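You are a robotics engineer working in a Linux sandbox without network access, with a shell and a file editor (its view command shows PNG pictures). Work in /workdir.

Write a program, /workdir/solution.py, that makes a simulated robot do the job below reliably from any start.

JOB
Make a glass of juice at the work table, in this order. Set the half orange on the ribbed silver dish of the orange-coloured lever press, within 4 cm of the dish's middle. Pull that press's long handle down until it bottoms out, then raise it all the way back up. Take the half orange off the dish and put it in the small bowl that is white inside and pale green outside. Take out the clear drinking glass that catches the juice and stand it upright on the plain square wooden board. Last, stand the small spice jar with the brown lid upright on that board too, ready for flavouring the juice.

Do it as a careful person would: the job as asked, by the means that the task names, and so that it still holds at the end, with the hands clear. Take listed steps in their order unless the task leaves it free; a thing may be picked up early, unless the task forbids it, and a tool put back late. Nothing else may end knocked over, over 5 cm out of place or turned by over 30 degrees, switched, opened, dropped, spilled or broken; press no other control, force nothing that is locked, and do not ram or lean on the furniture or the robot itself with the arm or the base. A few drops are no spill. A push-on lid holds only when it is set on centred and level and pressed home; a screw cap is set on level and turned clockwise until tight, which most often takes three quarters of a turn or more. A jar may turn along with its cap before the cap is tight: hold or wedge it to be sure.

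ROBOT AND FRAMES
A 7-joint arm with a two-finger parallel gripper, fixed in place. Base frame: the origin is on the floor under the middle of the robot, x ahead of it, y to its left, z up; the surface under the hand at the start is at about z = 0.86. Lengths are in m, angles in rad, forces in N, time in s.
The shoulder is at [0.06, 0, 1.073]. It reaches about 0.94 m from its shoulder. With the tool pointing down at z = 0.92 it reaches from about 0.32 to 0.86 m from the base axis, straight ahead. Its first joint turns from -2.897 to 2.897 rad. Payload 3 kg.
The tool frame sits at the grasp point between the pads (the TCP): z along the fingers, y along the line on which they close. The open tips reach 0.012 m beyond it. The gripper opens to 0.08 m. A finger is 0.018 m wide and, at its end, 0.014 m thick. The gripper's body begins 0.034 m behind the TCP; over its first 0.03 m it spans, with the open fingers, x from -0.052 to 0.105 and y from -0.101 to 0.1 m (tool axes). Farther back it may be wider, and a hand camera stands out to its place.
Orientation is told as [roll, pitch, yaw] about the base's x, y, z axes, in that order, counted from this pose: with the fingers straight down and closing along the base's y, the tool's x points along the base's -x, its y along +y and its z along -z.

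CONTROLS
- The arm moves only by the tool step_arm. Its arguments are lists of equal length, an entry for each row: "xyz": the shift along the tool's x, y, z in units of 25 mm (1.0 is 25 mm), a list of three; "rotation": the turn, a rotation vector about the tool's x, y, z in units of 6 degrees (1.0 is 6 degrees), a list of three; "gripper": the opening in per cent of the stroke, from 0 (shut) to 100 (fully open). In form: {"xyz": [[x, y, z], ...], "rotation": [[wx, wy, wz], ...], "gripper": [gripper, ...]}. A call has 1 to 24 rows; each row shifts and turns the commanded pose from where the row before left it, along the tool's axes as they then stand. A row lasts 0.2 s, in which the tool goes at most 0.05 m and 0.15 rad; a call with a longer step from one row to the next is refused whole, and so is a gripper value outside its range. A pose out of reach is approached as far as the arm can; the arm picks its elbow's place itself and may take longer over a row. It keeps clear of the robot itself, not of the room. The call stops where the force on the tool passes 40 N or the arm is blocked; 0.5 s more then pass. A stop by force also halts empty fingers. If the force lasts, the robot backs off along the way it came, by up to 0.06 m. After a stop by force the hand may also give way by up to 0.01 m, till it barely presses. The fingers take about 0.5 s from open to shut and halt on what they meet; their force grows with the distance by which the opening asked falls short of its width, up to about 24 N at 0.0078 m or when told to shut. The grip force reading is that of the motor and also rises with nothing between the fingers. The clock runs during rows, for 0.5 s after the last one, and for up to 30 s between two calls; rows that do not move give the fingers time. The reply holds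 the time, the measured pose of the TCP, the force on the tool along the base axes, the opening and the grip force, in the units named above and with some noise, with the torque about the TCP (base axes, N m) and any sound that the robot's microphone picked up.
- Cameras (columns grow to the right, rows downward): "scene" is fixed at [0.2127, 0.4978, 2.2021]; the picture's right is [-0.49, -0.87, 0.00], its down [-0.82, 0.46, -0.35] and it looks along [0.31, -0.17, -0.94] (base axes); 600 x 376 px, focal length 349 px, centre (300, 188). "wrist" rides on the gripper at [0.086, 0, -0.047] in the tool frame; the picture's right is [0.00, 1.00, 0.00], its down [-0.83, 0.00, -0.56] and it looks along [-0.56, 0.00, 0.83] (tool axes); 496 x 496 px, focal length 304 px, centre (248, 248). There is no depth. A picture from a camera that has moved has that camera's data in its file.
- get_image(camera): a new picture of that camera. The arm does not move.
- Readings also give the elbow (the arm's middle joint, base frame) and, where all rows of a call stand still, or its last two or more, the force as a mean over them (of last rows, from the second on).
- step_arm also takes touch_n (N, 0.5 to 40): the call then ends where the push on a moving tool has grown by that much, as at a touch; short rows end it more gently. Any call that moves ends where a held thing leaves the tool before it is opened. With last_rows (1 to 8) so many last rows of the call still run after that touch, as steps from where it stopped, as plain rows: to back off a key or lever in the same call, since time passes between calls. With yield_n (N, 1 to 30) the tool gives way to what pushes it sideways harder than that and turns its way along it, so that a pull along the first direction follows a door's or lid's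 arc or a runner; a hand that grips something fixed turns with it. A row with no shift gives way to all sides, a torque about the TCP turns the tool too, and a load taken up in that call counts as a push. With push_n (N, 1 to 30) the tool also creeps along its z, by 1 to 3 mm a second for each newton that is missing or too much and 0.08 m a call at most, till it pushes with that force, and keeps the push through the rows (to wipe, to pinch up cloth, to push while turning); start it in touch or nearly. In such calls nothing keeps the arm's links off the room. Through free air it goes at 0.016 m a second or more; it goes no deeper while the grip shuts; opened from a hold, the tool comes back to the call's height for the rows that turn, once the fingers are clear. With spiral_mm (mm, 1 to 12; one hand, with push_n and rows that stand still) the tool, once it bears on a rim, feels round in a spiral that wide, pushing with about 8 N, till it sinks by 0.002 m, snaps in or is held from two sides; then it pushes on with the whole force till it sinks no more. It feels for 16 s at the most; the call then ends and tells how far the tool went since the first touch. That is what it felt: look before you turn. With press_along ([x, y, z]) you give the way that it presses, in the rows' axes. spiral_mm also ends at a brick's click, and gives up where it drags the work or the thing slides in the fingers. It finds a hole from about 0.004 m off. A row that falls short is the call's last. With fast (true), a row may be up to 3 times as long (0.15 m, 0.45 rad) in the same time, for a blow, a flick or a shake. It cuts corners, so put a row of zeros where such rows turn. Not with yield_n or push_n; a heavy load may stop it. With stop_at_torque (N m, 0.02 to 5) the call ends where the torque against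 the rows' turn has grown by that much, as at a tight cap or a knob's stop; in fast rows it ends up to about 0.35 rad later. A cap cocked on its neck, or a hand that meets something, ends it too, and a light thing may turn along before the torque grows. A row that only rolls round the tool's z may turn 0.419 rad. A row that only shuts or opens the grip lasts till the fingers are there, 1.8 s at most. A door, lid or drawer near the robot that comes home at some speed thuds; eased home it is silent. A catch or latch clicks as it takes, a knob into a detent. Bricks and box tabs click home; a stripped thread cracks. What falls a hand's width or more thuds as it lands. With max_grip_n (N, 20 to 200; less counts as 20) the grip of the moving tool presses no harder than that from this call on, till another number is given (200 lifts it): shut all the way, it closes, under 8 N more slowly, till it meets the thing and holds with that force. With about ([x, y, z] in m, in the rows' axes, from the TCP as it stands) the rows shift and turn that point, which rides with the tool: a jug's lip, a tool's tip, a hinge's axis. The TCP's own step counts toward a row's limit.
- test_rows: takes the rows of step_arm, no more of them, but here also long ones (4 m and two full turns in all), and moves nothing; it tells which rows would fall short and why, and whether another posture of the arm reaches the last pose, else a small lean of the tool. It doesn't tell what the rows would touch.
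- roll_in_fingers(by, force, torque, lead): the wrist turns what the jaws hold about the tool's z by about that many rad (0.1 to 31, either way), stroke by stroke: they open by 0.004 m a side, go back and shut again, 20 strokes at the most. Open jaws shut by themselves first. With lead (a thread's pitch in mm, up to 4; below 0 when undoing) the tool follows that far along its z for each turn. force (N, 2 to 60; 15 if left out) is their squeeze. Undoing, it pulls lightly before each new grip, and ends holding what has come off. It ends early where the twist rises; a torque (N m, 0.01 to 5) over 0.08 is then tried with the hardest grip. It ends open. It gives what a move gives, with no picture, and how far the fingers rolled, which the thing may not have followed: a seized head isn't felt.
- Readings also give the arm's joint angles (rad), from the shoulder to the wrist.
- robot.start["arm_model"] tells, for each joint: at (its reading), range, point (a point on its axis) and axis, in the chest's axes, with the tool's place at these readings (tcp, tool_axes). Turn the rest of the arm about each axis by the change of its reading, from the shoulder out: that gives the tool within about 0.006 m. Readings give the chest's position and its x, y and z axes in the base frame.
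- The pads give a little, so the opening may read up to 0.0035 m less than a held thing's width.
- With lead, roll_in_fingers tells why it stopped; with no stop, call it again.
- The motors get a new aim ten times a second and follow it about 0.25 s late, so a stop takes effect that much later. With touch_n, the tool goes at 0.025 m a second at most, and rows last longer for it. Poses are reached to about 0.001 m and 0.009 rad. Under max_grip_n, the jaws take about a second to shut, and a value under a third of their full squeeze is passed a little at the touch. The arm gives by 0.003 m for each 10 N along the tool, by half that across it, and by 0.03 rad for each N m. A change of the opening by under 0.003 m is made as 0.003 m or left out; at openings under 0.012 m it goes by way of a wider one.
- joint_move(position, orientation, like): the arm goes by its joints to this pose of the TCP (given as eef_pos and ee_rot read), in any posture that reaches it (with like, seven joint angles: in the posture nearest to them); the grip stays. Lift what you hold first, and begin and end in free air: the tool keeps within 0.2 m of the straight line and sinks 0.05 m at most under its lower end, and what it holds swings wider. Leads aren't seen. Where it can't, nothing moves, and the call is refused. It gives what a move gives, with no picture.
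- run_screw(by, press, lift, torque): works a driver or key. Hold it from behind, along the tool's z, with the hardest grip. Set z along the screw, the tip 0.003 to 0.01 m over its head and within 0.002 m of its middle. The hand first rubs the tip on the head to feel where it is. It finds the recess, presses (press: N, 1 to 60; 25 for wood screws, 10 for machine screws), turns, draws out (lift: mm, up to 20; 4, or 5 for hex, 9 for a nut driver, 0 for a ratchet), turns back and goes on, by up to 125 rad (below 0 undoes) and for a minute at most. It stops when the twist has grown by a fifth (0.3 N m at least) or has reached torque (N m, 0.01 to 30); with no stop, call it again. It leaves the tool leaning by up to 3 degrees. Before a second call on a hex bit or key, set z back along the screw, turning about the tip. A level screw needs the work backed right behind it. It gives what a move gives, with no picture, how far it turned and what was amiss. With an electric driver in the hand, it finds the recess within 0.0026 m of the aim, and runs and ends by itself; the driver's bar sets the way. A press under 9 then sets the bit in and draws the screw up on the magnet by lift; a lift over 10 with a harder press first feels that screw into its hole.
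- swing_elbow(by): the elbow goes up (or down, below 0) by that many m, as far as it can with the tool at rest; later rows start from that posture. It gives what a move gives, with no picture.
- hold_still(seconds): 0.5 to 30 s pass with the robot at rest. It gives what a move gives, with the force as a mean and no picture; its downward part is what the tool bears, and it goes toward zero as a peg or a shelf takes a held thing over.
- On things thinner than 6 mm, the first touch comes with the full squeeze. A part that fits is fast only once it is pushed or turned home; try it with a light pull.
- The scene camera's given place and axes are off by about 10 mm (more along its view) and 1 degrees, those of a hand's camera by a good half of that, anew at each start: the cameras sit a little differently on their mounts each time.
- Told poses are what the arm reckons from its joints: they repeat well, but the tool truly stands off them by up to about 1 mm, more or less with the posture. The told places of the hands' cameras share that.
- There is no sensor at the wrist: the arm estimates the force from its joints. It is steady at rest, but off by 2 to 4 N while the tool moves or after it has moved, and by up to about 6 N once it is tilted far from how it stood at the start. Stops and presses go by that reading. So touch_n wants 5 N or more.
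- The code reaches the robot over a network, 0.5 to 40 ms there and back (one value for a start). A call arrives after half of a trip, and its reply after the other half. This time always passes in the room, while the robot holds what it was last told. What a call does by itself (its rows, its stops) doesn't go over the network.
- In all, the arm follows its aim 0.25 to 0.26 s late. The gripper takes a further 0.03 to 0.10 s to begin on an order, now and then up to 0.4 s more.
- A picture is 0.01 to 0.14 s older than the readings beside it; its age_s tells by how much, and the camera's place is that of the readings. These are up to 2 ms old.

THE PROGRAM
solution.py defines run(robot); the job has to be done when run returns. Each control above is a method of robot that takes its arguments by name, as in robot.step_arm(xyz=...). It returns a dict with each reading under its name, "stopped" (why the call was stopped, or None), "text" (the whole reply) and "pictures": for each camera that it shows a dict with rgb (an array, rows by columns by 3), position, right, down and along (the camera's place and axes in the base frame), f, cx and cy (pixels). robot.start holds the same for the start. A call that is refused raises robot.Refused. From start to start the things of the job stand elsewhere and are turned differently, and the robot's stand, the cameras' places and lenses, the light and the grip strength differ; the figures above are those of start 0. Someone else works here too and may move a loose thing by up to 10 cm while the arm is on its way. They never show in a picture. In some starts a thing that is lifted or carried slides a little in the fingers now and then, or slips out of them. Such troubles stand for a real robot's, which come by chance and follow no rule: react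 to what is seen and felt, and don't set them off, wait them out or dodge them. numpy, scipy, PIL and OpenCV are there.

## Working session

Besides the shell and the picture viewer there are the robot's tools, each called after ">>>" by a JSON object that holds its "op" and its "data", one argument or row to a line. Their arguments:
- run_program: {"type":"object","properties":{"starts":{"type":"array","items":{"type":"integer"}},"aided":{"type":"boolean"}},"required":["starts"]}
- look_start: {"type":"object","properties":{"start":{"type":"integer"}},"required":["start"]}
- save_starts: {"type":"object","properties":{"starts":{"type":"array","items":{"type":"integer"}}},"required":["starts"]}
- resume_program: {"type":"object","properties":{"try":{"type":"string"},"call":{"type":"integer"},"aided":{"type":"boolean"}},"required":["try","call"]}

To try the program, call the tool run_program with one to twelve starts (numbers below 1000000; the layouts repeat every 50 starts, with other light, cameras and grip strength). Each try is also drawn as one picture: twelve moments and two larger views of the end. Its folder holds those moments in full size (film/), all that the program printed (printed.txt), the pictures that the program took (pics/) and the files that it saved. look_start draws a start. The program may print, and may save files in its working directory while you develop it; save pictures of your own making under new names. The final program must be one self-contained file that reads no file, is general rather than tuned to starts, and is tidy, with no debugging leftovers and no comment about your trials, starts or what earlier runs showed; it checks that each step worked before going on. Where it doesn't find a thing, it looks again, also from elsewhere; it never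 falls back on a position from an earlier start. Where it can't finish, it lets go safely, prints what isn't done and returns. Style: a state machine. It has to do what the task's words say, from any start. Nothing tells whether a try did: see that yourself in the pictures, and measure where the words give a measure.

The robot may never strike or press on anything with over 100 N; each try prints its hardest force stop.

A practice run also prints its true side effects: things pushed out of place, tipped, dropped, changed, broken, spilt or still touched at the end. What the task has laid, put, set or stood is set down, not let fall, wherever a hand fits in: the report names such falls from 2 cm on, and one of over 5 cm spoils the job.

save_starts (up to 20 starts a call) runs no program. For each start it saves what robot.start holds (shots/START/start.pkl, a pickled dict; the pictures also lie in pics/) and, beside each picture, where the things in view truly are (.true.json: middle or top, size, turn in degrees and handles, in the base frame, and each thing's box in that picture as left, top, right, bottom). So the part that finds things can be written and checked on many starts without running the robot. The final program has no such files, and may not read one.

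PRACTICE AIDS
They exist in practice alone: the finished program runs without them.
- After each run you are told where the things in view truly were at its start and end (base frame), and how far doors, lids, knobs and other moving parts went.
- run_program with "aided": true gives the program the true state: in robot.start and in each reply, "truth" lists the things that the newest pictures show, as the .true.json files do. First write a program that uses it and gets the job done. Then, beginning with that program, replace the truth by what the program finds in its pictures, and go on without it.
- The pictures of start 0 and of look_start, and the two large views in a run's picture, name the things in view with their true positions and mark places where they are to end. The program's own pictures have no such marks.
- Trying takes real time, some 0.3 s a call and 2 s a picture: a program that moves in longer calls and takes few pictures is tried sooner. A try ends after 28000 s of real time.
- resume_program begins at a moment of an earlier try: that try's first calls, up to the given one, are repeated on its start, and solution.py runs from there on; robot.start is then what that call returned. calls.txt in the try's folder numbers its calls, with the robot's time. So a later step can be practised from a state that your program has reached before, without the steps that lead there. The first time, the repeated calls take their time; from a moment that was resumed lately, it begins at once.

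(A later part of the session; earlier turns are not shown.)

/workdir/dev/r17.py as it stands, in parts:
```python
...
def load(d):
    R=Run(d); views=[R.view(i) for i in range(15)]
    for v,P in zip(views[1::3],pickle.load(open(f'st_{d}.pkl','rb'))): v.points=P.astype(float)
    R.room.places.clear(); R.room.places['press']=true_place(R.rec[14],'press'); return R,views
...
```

```bash
cd /workdir && cat src/p4_eyes.py src/p5_plan.py; cat dev/hook.py
```

```text
class Eyes:
    """Takes pictures with the hand camera and finds things in them."""
    TABLE_MIDDLE, TABLE_SPAN = np.array([0.5, 0.0, TABLE]), (0.55, 0.95)

    def __init__(self, arm, room):
        self.arm, self.room = arm, room
        told = arm.robot.start["pictures"]["wrist"]["position"]
        self.offset = at_height(arm.point + arm.axes @ CAMERA_IN_TOOL - told, 0)
        self.error = np.zeros(6)
        self.table_tone = None

    def look(self):
        arm = self.arm
        picture = arm.robot.get_image(camera="wrist")["pictures"]["wrist"]
        view = View(picture, arm.point, arm.axes, arm.width, self.offset)
        view.remount(self.error)
        if len(arm.load):
            around = unit([way for way in product((-1, 0, 1), repeat=3) if any(way)])
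            hull = np.concatenate([middle + 1.25 * radius * around for *middle, radius in arm.load])
            view.hide(arm.point + hull @ arm.axes.T)
        return view

    def calibrate(self, triples):
        """Learns how the camera sits on its mount and how it renders the table's colour."""
        views = [view for triple in triples for view in triple]
        self.error = mount_error(views)
        for view in views:
            view.remount(self.error)
        tones = []
        for view in map(self.measure_depth, triples):
            on_table = view.points[np.abs(view.points[:, 2] - TABLE) < 0.006]
            columns, rows = np.int32(view.project(on_table)).clip(0, len(view.tones) - 1).T
            tones.append(view.tones[rows, columns])
        self.table_tone = np.median(np.concatenate(tones), 0)

    def measure_depth(self, triple):
        triple[1].points = levelled(stereo_points(triple[1], triple[::2]))
        return triple[1]

    def colour_fit(self, colour, points, views):
        """How well, from 0 to 1, the views show a colour at these points."""
        samples = [view.at(view.tones, view.project(points[None])) for view in views]
        tones, seen = map(np.array, zip(*samples))
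        return (likeness(colour, tones - self.table_tone) * seen).sum() / max(seen.sum(), 1)

    def further_sign(self, name, views, place):
        """From 0 to 1: that spice shows in what is taken for the fallen jar."""
        if place.kind(name) != "fallen jar":
            return 1.0
        return self.colour_fit(SPICE_COLOUR, place.holds(LYING_SPICE), views)

    def judge(self, name, views, guess, least_shown=0.2):
        """The best place for a thing near a guess, and the belief in it: 1 is enough."""
        looks = LOOKS[guess.kind(name)]
        whole = guess.holds(np.concatenate(looks.parts))
        views = [view for view in views if view.shows(whole) > least_shown]
        if not views:
            return guess, 0.0
        place, support = fit(views, looks.parts, guess, looks.swing)
        colour = self.colour_fit(looks.colour, place.holds(within(looks.rim)), views)
        colour *= self.further_sign(name, views, place)
        return place, support / looks.support * min(1.0, 0.7 + 0.6 * colour)

    def guesses(self, name, views, middle, span):
        """Places round a given one at which the views seem to show a thing."""
        looks = LOOKS[middle.kind(name)]

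        def footed(point):
            return at_height(point, TABLE if name == "press" else self.room.ground(point))

        def merit(place):
            support = edge_support(views, looks.parts[1:2], place, NO_SHIFT, 0.005)[0]
            return support + self.further_sign(name, views, place)

        points = likely_points(looks, views, footed(middle.point), span, self.table_tone)
        points = [footed(point) for point in points]
        for seat, off in self.room.seats() if name == "orange" else []:
            beside, = likely_points(looks, views, seat, (off, off), self.table_tone, count=1)
            points += [seat, at_height(beside, seat[2])]
        if not looks.swing:
            return [Place(point, 0.0, middle.fallen) for point in points]
        headings = np.arange(-180, 180, 3) * DEG
        return [max((Place(point, heading, middle.fallen) for heading in headings), key=merit)
                for point in points]

    def best_board(self, views, middle, span):
        """The board's place and the belief in it, whatever of the job stands on it."""
        things = [place.holds(np.concatenate(LOOKS[place.kind(name)].parts) * [1.25, 1.25, 1.05])
                  for name, place in self.room.places.items() if name in ("glass", "jar")]
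        expected = middle is self.room.places.get("board")
        return likely_board([view.without(things) for view in views], middle.point, span, expected)

    def find(self, name, views, near=None):
        """Where a thing is, round its known place or anywhere on the table; None if not seen."""
        middle, span = (near, (0.25, 0.25)) if near else (Place(self.TABLE_MIDDLE), self.TABLE_SPAN)
        if name == "board":
            place, belief = self.best_board(views, middle, span)
        else:
            guesses = [near] if near else []
            for fallen in (False, True) if f"fallen {name}" in LOOKS else (False,):
                guesses += self.guesses(name, views, replace(middle, fallen=fallen), span)
            # From straight above, a standing thing may look much like a fallen one.
            place, belief = max((self.judge(name, views, guess, 0.6) for guess in guesses),
                                key=lambda judged: judged[1] - 0.18 * judged[0].fallen)
        return place if belief >= 1 else None

    def recheck(self, name, views):
        """A thing's best place near its known one and the belief in that, which is none if the
        views show the thing clearly better in another place."""
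        known, span = self.room.places[name], (0.12, 0.12)
        if name == "board":
            return self.best_board(views, known, span)
        place, belief = self.judge(name, views, known)
        for guess in self.guesses(name, views, place, span):
            rival, rival_belief = self.judge(name, views, guess)
            if gap(rival.point, place.point) > 0.025 and rival_belief > max(1.15, belief + 0.2):
                return place, 0.0
        return place, belief

    def lever_angle(self, view):
        """How far the press's lever is pulled forward, by where its cup shows."""
        def support(angle):
            cup = HINGE + Rotation.from_euler("y", -angle).apply(CUP_RIM)
            return edge_support([view], [cup], self.room.places["press"], NO_SHIFT, 0.002)[0]
        return max(np.arange(0, 31, 2) * DEG, key=support)

    def sees_orange_in_bowl(self, view):
        opening = self.room.places["bowl"].holds(within(BOWL_RIM))
        return self.colour_fit(ORANGE_COLOUR, opening, [view]) > 0.05


# ---------------------------------------------------------------------------------------------
# What stands on the table, and ways between those things
# ---------------------------------------------------------------------------------------------
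class Room:
    """The things of the job as upright cylinders, and all else as a map of distances."""
    CORNER, CELL, CELLS = np.array([-0.2, -1.1, TABLE - 0.02]), 0.008, (175, 280, 80)
    # Cylinders: ahead of the thing's middle, radius, foot and top above the thing's own foot.
    SHAPES = {
        "orange": [(0, ORANGE_RADIUS, 0, ORANGE_RADIUS)],
        "fallen orange": [(0, ORANGE_RADIUS, 0, ORANGE_RADIUS)],
        "fallen jar": [(ahead, JAR_RADIUS, 0, 2 * JAR_RADIUS) for ahead in (0.01, 0.035, 0.06)],
        "bowl": [(0, BOWL_RADIUS, 0, BOWL_HEIGHT)],
        "jar": [(0, JAR_RADIUS, 0, JAR_HEIGHT)],
        "glass": [(0, GLASS_RADIUS, 0, GLASS_HEIGHT)],
        "dish": [(0, DISH_RADIUS, 0.135, 0.169)],
        "press": [(0.08, 0.035, 0, 0.235)],
        "lever": [(0.085, 0.045, 0.255, 0.35), (0.12, 0.022, 0.28, 0.37),
                  (0.16, 0.022, 0.35, 0.42), (0.188, 0.022, 0.39, 0.49)],
    }

    def __init__(self):
        self.places = {}
        self.points = np.zeros((0, 3))
        self.distances = None
        self.void = KDTree(np.zeros((0, 2)))  # where lines of sight passed beside the table

    def cylinders(self, without=()):
        """Rows of x, y, radius, foot and top."""
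        rows = []
        for name, place in self.places.items():
            for part in {"press": ("press", "dish", "lever"), "board": ()}.get(name, (name,)):
                if part not in without:
                    rows += [(*place.local(ahead, 0, 0)[:2], radius, *(place.point[2] + [foot, top]))
                             for ahead, radius, foot, top in self.SHAPES[place.kind(part)]]
        return np.array(rows).reshape(-1, 5)

    def filling(self, name):
        """Spheres that roughly fill a thing, as pairs of middle and radius."""
        place = self.places[name]
        if name == "orange":
            return [(middle, 0.018) for middle in place.holds(circle(0.018, 0.014)[::8])]
        return [(place.holds([ahead, 0, z]), 0.9 * radius)
                for ahead, radius, _, top in self.SHAPES[place.kind(name)]
                for z in np.linspace(radius / 2, top - radius / 2, 3)]

    def from_things(self, points, without=()):
        """Distance of each point from the nearest thing of the job; below zero inside it."""
        cylinders, points = self.cylinders(without), points[..., None, :]
        out = np.linalg.norm(points[..., :2] - cylinders[:, :2], axis=-1) - cylinders[:, 2]
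        over = np.maximum(cylinders[:, 3] - points[..., 2], points[..., 2] - cylinders[:, 4])
        outside = np.hypot(np.maximum(out, 0), np.maximum(over, 0))
        return (outside + np.minimum(np.maximum(out, over), 0)).min(-1, initial=1.0)

    def ground(self, points):
        """The height of what a thing at each point stands on."""
        heights = np.full(points.shape[:-1], TABLE)
        for name, corners, top in (("press", PLINTH, PLINTH_TOP), ("board", BOARD_EDGE, BOARD_TOP)):
            if name in self.places:
                heights = np.where(self.places[name].covers(corners, points), top, heights)
        return heights[()]

    def seats(self):
        """Where the foot of the half orange is on the dish or in the bowl, and how far off it may be."""
        seats = ("press", DISH_TOP, DISH_RADIUS), ("bowl", BOWL_SEAT, 0.015)
        return [(at_height(self.places[name].point, z), off) for name, z, off in seats if name in self.places]

    def add_view(self, view):
        """Takes in the clutter that a view's measured points show, and where the table ends."""
        points = view.points
        raised = (points[:, 2] > TABLE + 0.028) & (np.hypot(*(points - ARM_AXIS).T[:2]) > 0.2)
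        self.points, self.distances = np.r_[self.points, points[raised]], None
        rays = points[points[:, 2] < TABLE - 0.08] - view.place
        passing = view.place + rays * (TABLE - view.place[2]) / rays[:, 2:]
        self.void = KDTree(np.r_[self.void.data, passing[:, :2]])

    def brink(self, points):
        """From 0 to 1: how near to the table's edge, or beyond it, the points are."""
        distances = self.void.query(points[..., :2], k=[60], distance_upper_bound=0.2)[0][..., 0]
        return np.maximum(0, 1 - distances / 0.2)

    def note(self, name, place):
        """Records where a thing is; what was seen of it there no longer counts as clutter."""
        if name == "press" and gap(*(self.places.get(n, place).point for n in ("glass", "press"))) < 0.02:
            self.places["glass"] = Place(at_height(place.point, PLINTH_TOP))  # it stands in the press
        self.places[name] = place
        own = self.from_things(self.points) < 0.022
        if name == "bowl":  # over its plain inside, depths are smeared down from what overhangs it
            offsets = self.points - place.point
            own |= (np.hypot(*offsets.T[:2]) < BOWL_RADIUS) & (offsets[:, 2] < BOWL_HEIGHT + 0.065)
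        if own.any():
            self.points, self.distances = self.points[~own], None

    def clearance(self, centres, radii, without=()):
        """Least distance of each set of spheres from everything but the table itself."""
        if self.distances is None:
            edges = [low + self.CELL * (np.arange(n + 1) - 0.5) for low, n in zip(self.CORNER, self.CELLS)]
            solid = np.histogramdd(self.points, edges)[0] >= 3
            for _ in range(2):  # what is seen from above has some thickness
                solid[..., :-1] |= solid[..., 1:].copy()
            self.distances = distance_transform_edt(~solid, self.CELL)
        cells = np.moveaxis((centres - self.CORNER) / self.CELL, -1, 0)
        clutter = map_coordinates(self.distances, cells, order=1, mode="nearest")
        return (np.minimum(clutter, self.from_things(centres, without)) - radii).min(-1)


class Planner:
    """Picks among hand poses and ways to them by reach and by room to spare."""
    ROOMY, EASY = 0.035, 0.4
    OVERLAP = 0.006  # that the coarse shapes of hand and things may show without a touch

    def __init__(self, arm, room):
        self.arm, self.room = arm, room
        self.blocked = np.zeros((0, 3))  # where the tool has been stopped on its way

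    def hand(self):
        return np.concatenate([hand_spheres(self.arm.width), self.arm.load])

    def room_at(self, pose):
        hand = self.hand()
        return self.room.clearance(pose.point + hand[:, :3] @ pose.axes.T, hand[:, 3])

    def stride(self, pose):
        """The less room the hand has, the slower it goes."""
        return np.clip(0.5 * self.room_at(pose), 0.009, 0.03 if len(self.arm.load) else 0.04)

    def scrapes(self, pose):
        """Whether the hand behind the fingers would meet the table, the plinth or the board."""
        body = hand_spheres(0)[4:]
        centres = pose.point + body[:, :3] @ pose.axes.T
        return np.any(centres[:, 2] - body[:, 3] < self.room.ground(centres) + 0.006)

    def trace(self, ways, joints, hand=None, without=()):
        """Follows ways of equal length in the model. Gives the last postures and, for each pose
        on the way, the strain on the joints and the hand's clearance."""
        model, strain, clear = self.arm.model, [], []
        for poses in zip(*ways):
            points, axes = np.array([p.point for p in poses]), Pose.stacked_axes(poses)
            joints, miss = model.approach(joints, points, axes)
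            tight = np.maximum(0, 1 - model.slack(joints) / self.EASY)
            strain.append(tight ** 2 + 100 * (miss > 0.002))
            free = np.linalg.norm(points[:, None] - self.blocked, axis=-1).min(1, initial=1) - 0.03
            clear.append(free if hand is None else
                         np.minimum(free, self.room.clearance(*model.spheres(joints, hand), without)))
        return joints, np.array(strain), np.array(clear)

    def crowding(self, clear):
        tight = np.maximum(0, 1 - clear / self.ROOMY)
        return 3 * tight ** 2 + 10 * (clear < 0) + 100 * (clear < -self.OVERLAP)

    def detours(self, start, end):
        """Ways from start to end, each by one point between, with a cost for their length."""
        first, last = bearing(start.point), bearing(end.point)
        middles = [(start.point + end.point) / 2]
        middles += [ARM_AXIS + radius * compass(heading) for radius in (0.30, 0.40, 0.52)
                    for heading in (first, (first + last) / 2, last, last + 0.3 * np.sign(last - first))]
        ways, costs = [], []
        for middle, rise, share in product(middles, (0, 0.05, 0.13), (0.5, 1.0)):
            height = max(start.point[2], end.point[2]) + rise
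            turned = between(start, end, 2)[int(share)]
            via = turned.shifted(at_height(middle, height) - turned.point)
            way = [start.at(start.point[2] + rise), via, end.at(end.point[2] + rise), end]
            length = sum(np.linalg.norm(a.point - b.point) for a, b in zip([start] + way, way))
            ways.append(way)
            costs.append(length + 2 * rise)
        return ways, costs

    def closing_costs(self, approaches, joints, without):
        """What it costs, in strain and in lack of room, to close in by each approach."""
        ways = [approach[:1] + route(approach, 2) for approach in approaches]
        _, strain, clear = self.trace(ways, joints, self.hand(), without)
        return strain.max(0) + self.crowding(clear).max(0)

    def best_ways(self, approach, without):
        """The few best ways to an approach, as pairs of cost and poses."""
        arm, hand = self.arm, self.hand()
        corners, lengths = self.detours(arm.pose, approach[0])
        ways = [between(arm.pose, c[0], 2) + route(c[:3], 7) + between(c[2], c[3], 3) for c in corners]
        joints, strain, clear = self.trace(ways, np.tile(arm.joints, (len(ways), 1)), hand)
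        here = self.trace([[arm.pose]], arm.joints[None], hand)[2].min()
        crowding = self.crowding(np.where(clear < here - 0.001, clear, np.maximum(clear, 0)))
        costs = lengths + strain.max(0) + crowding.max(0) + crowding.mean(0)
        costs += self.closing_costs([approach] * len(ways), joints, without)
        if len(arm.load):  # things are carried over the table, not past its edge
            costs += 3 * self.room.brink(np.array([[pose.point for pose in way] for way in ways])).mean(1)
        return [(costs[i], ways[i]) for i in np.argsort(costs)[:3]]

    def choose(self, approaches, penalties, without):
        """Each approach is a list of poses: where to arrive, then how to close in. Gives the best
        one and a way to its first pose. While closing in, the named things may be neared."""
        arm = self.arm
        penalties = np.array(penalties) + [100 * self.scrapes(approach[-1]) for approach in approaches]
        joints = self.trace([between(arm.pose, approach[0], 6) for approach in approaches],
                            np.tile(arm.joints, (len(approaches), 1)))[0]
        order = np.argsort(penalties + self.closing_costs(approaches, joints, without))
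        plans = []
        for favourites, limit in ((order[:4], 10), (order[4:10], 10), (order[10:24], 100)):
            plans += [(cost + penalties[i], approaches[i], way)
                      for i in favourites for cost, way in self.best_ways(approaches[i], without)]
            plans.sort(key=lambda plan: plan[0])
            while plans and plans[0][0] < limit:
                _, approach, way = plans.pop(0)
                if arm.reaches(way + approach[1:] + approach[-2::-1]):
                    return approach, way
        raise Trouble("there is no free way within reach")

# ---- development hooks
import pickle, traceback, sys, time as _time
NAMES={'press':'citrus press dish','orange':'orange half','bowl':'muesli bowl','jar':'spice jar','board':'fruit board','glass':'juice glass'}
REC=[]; TRUE={}; JOB=[]; LOG=[]; STATE=['']; NOTES=[]
def true_place(name):
    t=TRUE.get(NAMES[name])
    if t is None: return None
    if name=='press': return Place(at_height(t['top'],TABLE),(t['yaw']+90)*DEG)
    if name=='board': return Place(at_height(t['top'],BOARD_TOP),t['yaw']*DEG)
    return Place(at_height(t['centre'],t['foot_top_z'][0]))
def _truth(reply):
    for t in reply.get('truth') or []:
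        if t['name']=='fruit board' and 'top' not in t: continue
        TRUE[t['name']]=dict(t)
_read=Arm.read
def read(self,reply):
    _read(self,reply); _truth(reply); self.t=reply['t']; self.reply=reply
    LOG.append((self.t,STATE[0],self.point,self.force,self.width,self.grip_force,self.stopped,self.joints,{k:(v.get('centre'),v.get('tilt'),v.get('now')) for k,v in TRUE.items()}))
    if self.stopped and 'changed by' not in self.stopped and sys._getframe(1).f_code.co_name!='raise_elbow' : print('  stop',STATE[0],self.t,self.point.round(3),self.force,self.width,self.stopped[:50])
Arm.read=read
class _Robot:
    def __init__(s,r): s._r=r
    def __getattr__(s,n): return getattr(s._r,n)
    def get_image(s,**k):
        reply=s._r.get_image(**k); _truth(reply); j=JOB[0]; a=j.arm
        REC.append(dict(tag=STATE[0],pic=reply['pictures']['wrist'],p=a.point,R=a.axes,q=a.joints,w=a.width,load=a.load,truth=[dict(t) for t in TRUE.values()],t=a.t,held=j.held,places={k:(p.point.copy(),p.heading,p.fallen) for k,p in j.places.items()}))
        return reply
def _err(name,place):
    t=true_place(name)
    return round(gap(t.point,place.point)*1000) if t and place else -1
_recheck=Eyes.recheck
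def recheck(self,name,views):
    p,b=_recheck(self,name,views); who=sys._getframe(1).f_code.co_name
    NOTES.append((len(REC)-1,STATE[0],who,name,round(float(b),2),_err(name,p)))
    if who=='see' and (b<1.1 or _err(name,p)>8) or b<0.85: print('  ',*NOTES[-1])
    return p,b
Eyes.recheck=recheck
_lever=Eyes.lever_angle
def lever(self,view):
    a=_lever(self,view); NOTES.append((len(REC)-1,STATE[0],'lever','',round(a/DEG),0))
    if a>0: print('  ',*NOTES[-1])
    return a
Eyes.lever_angle=lever
_find=Eyes.find
def find(self,name,views,near=None):
    p=_find(self,name,views,near); b=(self.best_board(views,p,(0.02,0.02)) if name=='board' else self.judge(name,views,p))[1] if p else 0
    NOTES.append((len(REC)-1,STATE[0],'find',name,round(float(b),2),_err(name,p)))
    if b<1.15 or _err(name,p)>8 or STATE[0]=='search': print('  ',*NOTES[-1],'fallen' if p and p.fallen else '')
    return p
Eyes.find=find
_choose=Planner.choose; _best=Planner.best_ways; _reaches=Arm.reaches; COSTS={}; TESTS=[]
def best_ways(self,*a):
    r=_best(self,*a); COSTS.update({id(w):c for c,w in r}); return r
Planner.best_ways=best_ways
class _Spy:
    def __init__(s,r): s._r=r
    def test_rows(s,**k):
        r=s._r.test_rows(**k); TESTS.append(r['text']); return r
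def reaches(self,frames):
    r=self.robot; self.robot=_Spy(r)
    try: return _reaches(self,frames)
    finally: self.robot=r
Arm.reaches=reaches
def choose(self,approaches,*a):
    TESTS.clear(); t0=_time.process_time()
    try: r=_choose(self,approaches,*a)
    finally:
        if len(TESTS)>1 or TESTS and 'fall' in TESTS[0]: print('  tests',STATE[0],len(TESTS),TESTS[0][17:110])
    p=r[0][0]; c=COSTS[id(r[1])]; NOTES.append((len(REC)-1,STATE[0],'plan',(round((unwound(p)-bearing(p.point))/DEG),round(p.pitch/DEG)),round(_time.process_time()-t0,1),round(c,1)))
    if c>8: print('  ',*NOTES[-1])
    return r
Planner.choose=choose
def _state(n):
    f=getattr(Job,n)
    def g(self):
        STATE[0]=n; return f(self)
    g.__name__=n; setattr(Job,n,g)
for n in 'survey search recover give_up take_orange load_press squeeze fill_bowl take_glass stand_glass take_jar stand_jar final_check'.split(): _state(n)
def run(robot):
    job=Job(_Robot(robot)); JOB.append(job)
    try: job.run()
    finally: pickle.dump(REC,open('rec.pkl','wb')); pickle.dump((LOG,NOTES,job.eyes.error,job.eyes.offset,job.eyes.table_tone,job.room.points),open('log.pkl','wb'))
```

```bash
cd /workdir && echo "PYTHONPATH=$PYTHONPATH" && PYTHONPATH=.:$PYTHONPATH python dev/m55.py; cat src/p3_views.py src/p3b_shapes.py | grep -n -E '#|"""' | cut -c1-140
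```

```text
board [[-0.0975 -0.0975  0.    ]
 [-0.0975  0.0975  0.    ]
 [ 0.0975 -0.0975  0.    ]
 [ 0.0975  0.0975  0.    ]]
202 peel off bowl middle 3 mm glass 39 jar 49 mm from the board middle (square norm) apart 92
203 peel off bowl middle 4 mm glass 38 jar 46 mm from the board middle (square norm) apart 88
205 peel off bowl middle 2 mm glass 46 jar 41 mm from the board middle (square norm) apart 95
207 peel off bowl middle 1 mm glass 38 jar 59 mm from the board middle (square norm) apart 97
208 peel off bowl middle 1 mm glass 36 jar 59 mm from the board middle (square norm) apart 96
210 peel off bowl middle 0 mm glass 42 jar 44 mm from the board middle (square norm) apart 90
211 peel off bowl middle 3 mm glass 56 jar 37 mm from the board middle (square norm) apart 93
212 peel off bowl middle 1 mm glass 33 jar 44 mm from the board middle (square norm) apart 93
213 peel off bowl middle 1 mm glass 39 jar 40 mm from the board middle (square norm) apart 91
215 peel off bowl middle 1 mm glass 42 jar 45 mm from the board middle (square norm) apart 95
216 peel off bowl middle 4 mm glass 45 jar 48 mm from the board middle (square norm) apart 94
217 peel off bowl middle 4 mm glass 47 jar 44 mm from the board middle (square norm) apart 91
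3:# ---------------------------------------------------------------------------------------------
4:# Pictures of the hand camera: geometry, calibration and depth
5:# ---------------------------------------------------------------------------------------------
6:# From the logarithms of red, green and blue to lightness, warmth and redness.
11:    """One picture of the hand camera, with the fingers masked out."""
22:        self.points = np.zeros((0, 3))  # what it shows in space, once depth is measured
31:        """Applies the mount's error: a shift and a turn in the camera's axes."""
36:        """Masks out what the hull of these points covers."""
41:        """A copy in which the hulls of these sets of points are masked out."""
53:        """Directions through pixels, scaled to a unit of depth."""
58:        """The share of the points that is in view."""
62:        """The image's values at a 2-D array of pixels, and whether each is in view."""
69:    """Spots seen in three views or more, as rows of: spot, view, column and row."""
85:    """Where the dark pads meet the white fingers, at the tips. In the mean of many views the
86:    fingers stay sharp and grey before a warm blur."""
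101:    """The shift and turn of the camera on its mount that let the rays to each spot meet, and
102:    that show the open fingers where they are."""
135:    """Points in the room that a view and its close neighbours agree on (a sweep of planes)."""
156:    for view in (middle, *others):  # where the true match may be hidden, a false one would win
168:    """Measured points without the slight tilt and offset that the table shows in them."""
177:# ---------------------------------------------------------------------------------------------
178:# How the things look, and how well pictures bear that out
179:# ---------------------------------------------------------------------------------------------
193:    """Points of the standing jar, as they are on the fallen one."""
203:    """A thing's looks, as points counted from its foot. Each row of colour weighs lightness,
204:    warmth and redness (less the table's) and adds an offset; all sums are to be above zero."""
205:    rim: np.ndarray     # its level outline as seen from above
206:    parts: list         # convex parts whose outlines show from any side
208:    support: float      # the least edge support that is believed
209:    swing: float = 0.0  # how far its heading is in doubt
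222:CUP_MIDDLE = np.array([-0.0255, 0, 0.081])  # of the raised lever's cup, from the hinge
234:PALE_STEP = (0.015, 0.06, 0.23, 0.4), (0, 1, 1, 0.4)  # steps in paleness, and their worth
247:    """How well, from 0 to 1, tones fit a colour."""
257:    """Evenly spaced points on the outline of a convex part as a view shows it, and the outward
258:    directions in the picture."""
271:    """For each shift of a thing: how much more the tones change across its outlines than along
272:    them, up to 1. A few glimpsed points count for less than whole outlines."""
288:    """The place near the given one, turned by up to swing, that the views bear out best, and its
289:    support."""
303:    """The direction of an image's edges as a doubled angle, so that their sign does not count."""
310:    """Views laid onto a level plane, to be searched for a shape of the given radius."""
320:        # The offsets of the cells round a middle, of which stencils are made.
324:        """What a measure of the tones gives for each cell, in the mean over the views that show
325:        the cell. With a reserve, a cell that few views show counts for less."""
331:        """For each middle: the image's value at an offset from it."""
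337:        """For each middle: the image's mean under a stencil."""
343:    """Where the colour of a round thing and even the weaker sides of its rim show best."""
360:    """For each middle: by what share of the board's thickness it stands above its surroundings."""
372:    """The best place for the board, which may be expected at the middle, and the belief in it. It
373:    has nearly the table's colour, but is a little paler along its edge, plain within and raised."""
383:            # A step that is hidden, or too great for that from board to table, tells nothing.
```

```bash
cd /workdir && ls runs | tail -50 | tr '\n' ' '; cat > dev/r48.py <<'EOF'
import pickle,glob,numpy as np,sys
for d in sorted(glob.glob('runs/05[24]_*')):
    try: LOG,NOTES,*_=pickle.load(open(d+'/log.pkl','rb'))
    except Exception as e: print(d,'none'); continue
    plan=[n for n in NOTES if n[1]=='fill_bowl' and n[2]=='plan']
    L=[l for l in LOG if l[1]=='fill_bowl']
    if not L: continue
    z=[l[2][2] for l in L]; i=int(np.argmin(z))
    rec=pickle.load(open(d+'/rec.pkl','rb'))
    r=[r for r in rec if r['tag']=='fill_bowl' and r['held']=='orange']
    off=None
    if r:
        t=[t for t in r[-1]['truth'] if t['name']=='orange half']
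        if t: off=round(t[0]['centre'][2]-r[-1]['p'][2],4)
    print(d[5:],plan[-1][3] if plan else None,'min z %.4f'%z[i],'w %.4f'%L[0][4],'peel centre under tcp',off,'fall ~%.0f mm'%(1e3*(z[i]+off-0.9)) if off else '', [l[6][:20] for l in L if l[6]])
EOF
python dev/r48.py
```

```text
043_start128 043_start132 043_start133 043_start136 043_start141 044_start100 045_start100 046_start100 047_start100 048_start100 049_start100 050_start100 051_start100 052_start152 052_start153 052_start155 052_start157 052_start158 052_start160 052_start161 052_start162 052_start163 052_start165 052_start166 052_start168 053_start158 054_start158 054_start169 054_start170 054_start171 054_start172 054_start173 054_start175 054_start176 054_start177 054_start179 054_start181 054_start184 055_start202 055_start203 055_start205 055_start207 055_start208 055_start210 055_start211 055_start212 055_start213 055_start215 055_start216 055_start217 052_start152 (21, 70) min z 0.9167 w 0.0675 peel centre under tcp 0.0018 fall ~18 mm []
052_start153 (21, 55) min z 0.9202 w 0.0670 peel centre under tcp 0.0009 fall ~21 mm []
052_start155 (-22, 55) min z 0.9191 w 0.0679 peel centre under tcp 0.0021 fall ~21 mm []
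052_start157 (0, 70) min z 0.9164 w 0.0442 peel centre under tcp -0.0013 fall ~15 mm ['stopped in row 14: t']
052_start160 (-11, 70) min z 0.9164 w 0.0678 peel centre under tcp 0.0021 fall ~18 mm []
052_start161 (-31, 70) min z 0.9173 w 0.0679 peel centre under tcp 0.0027 fall ~20 mm []
052_start162 (-11, 70) min z 0.9172 w 0.0675 peel centre under tcp 0.0022 fall ~19 mm []
052_start163 (-22, 45) min z 0.9222 w 0.0679 peel centre under tcp 0.0009 fall ~23 mm []
052_start165 (31, 70) min z 0.9171 w 0.0660 peel centre under tcp -0.0032 fall ~14 mm []
052_start166 (32, 70) min z 0.9172 w 0.0674 peel centre under tcp 0.0017 fall ~19 mm []
052_start168 (-11, 70) min z 0.9171 w 0.0675 peel centre under tcp 0.0013 fall ~18 mm []
054_start158 (-11, 70) min z 0.9169 w 0.0680 peel centre under tcp 0.0011 fall ~18 mm []
054_start169 (-21, 70) min z 0.9174 w 0.0665 peel centre under tcp -0.0017 fall ~16 mm []
054_start170 (44, 45) min z 0.9223 w 0.0669 peel centre under tcp 0.0002 fall ~22 mm []
054_start171 (0, 45) min z 0.9221 w 0.0677 peel centre under tcp 0.0018 fall ~24 mm []
054_start172 (-11, 70) min z 0.9173 w 0.0679 peel centre under tcp 0.002 fall ~19 mm []
054_start173 (-11, 70) min z 0.9171 w 0.0673 peel centre under tcp 0.0015 fall ~19 mm []
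054_start175 (-11, 70) min z 0.9177 w 0.0672 peel centre under tcp 0.0015 fall ~19 mm []
054_start176 (0, 70) min z 0.9171 w 0.0664 peel centre under tcp -0.0026 fall ~14 mm []
054_start177 (10, 70) min z 0.9934 w 0.0650 peel centre under tcp -0.0069 fall ~86 mm ['stopped in row 5: th']
054_start179 (0, 45) min z 0.9217 w 0.0675 peel centre under tcp 0.0006 fall ~22 mm []
054_start181 (0, 70) min z 0.9168 w 0.0677 peel centre under tcp 0.0018 fall ~19 mm []
054_start184 (-11, 70) min z 0.9166 w 0.0679 peel centre under tcp 0.0014 fall ~18 mm []
```

```bash
cd /workdir && cmp solution.py dev/final_b.py && sed -n '/^def likely_points/,/^def /p' solution.py | head -24
```

```text
def likely_points(looks, views, foot, span, table_tone, count=3):
    """Where the colour of a round thing and even the weaker sides of its rim show best."""
    radius, _, height = looks.rim[0]
    top = TopView(views, foot + height * UP, span, radius)
    inside = np.clip(0.8 + (radius - np.hypot(top.x, top.y)) / top.CELL, 0, 1)
    border = directions(cv2.GaussianBlur(inside, (0, 0), 1), 0.3)
    edges = top.mean(lambda tones: directions(tones, 0.03))
    sides = [top.under(edges, border * (ahead >= np.abs(aside))[..., None])
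             for ahead, aside in ((top.x, top.y), (-top.x, top.y), (top.y, top.x), (-top.y, top.x))]
    colour = top.under(top.mean(lambda tones: likeness(looks.colour, tones - table_tone)), inside)
    matches, points = (np.sort(sides, 0)[:2].mean(0) + 0.1) * colour ** 2, []
    for _ in range(count):
        points.append(top.middles.reshape(-1, 3)[matches.argmax()])
        matches[np.linalg.norm(top.middles - points[-1], axis=-1) < 0.04] = -1
    return points


def plateau(top, points):
```

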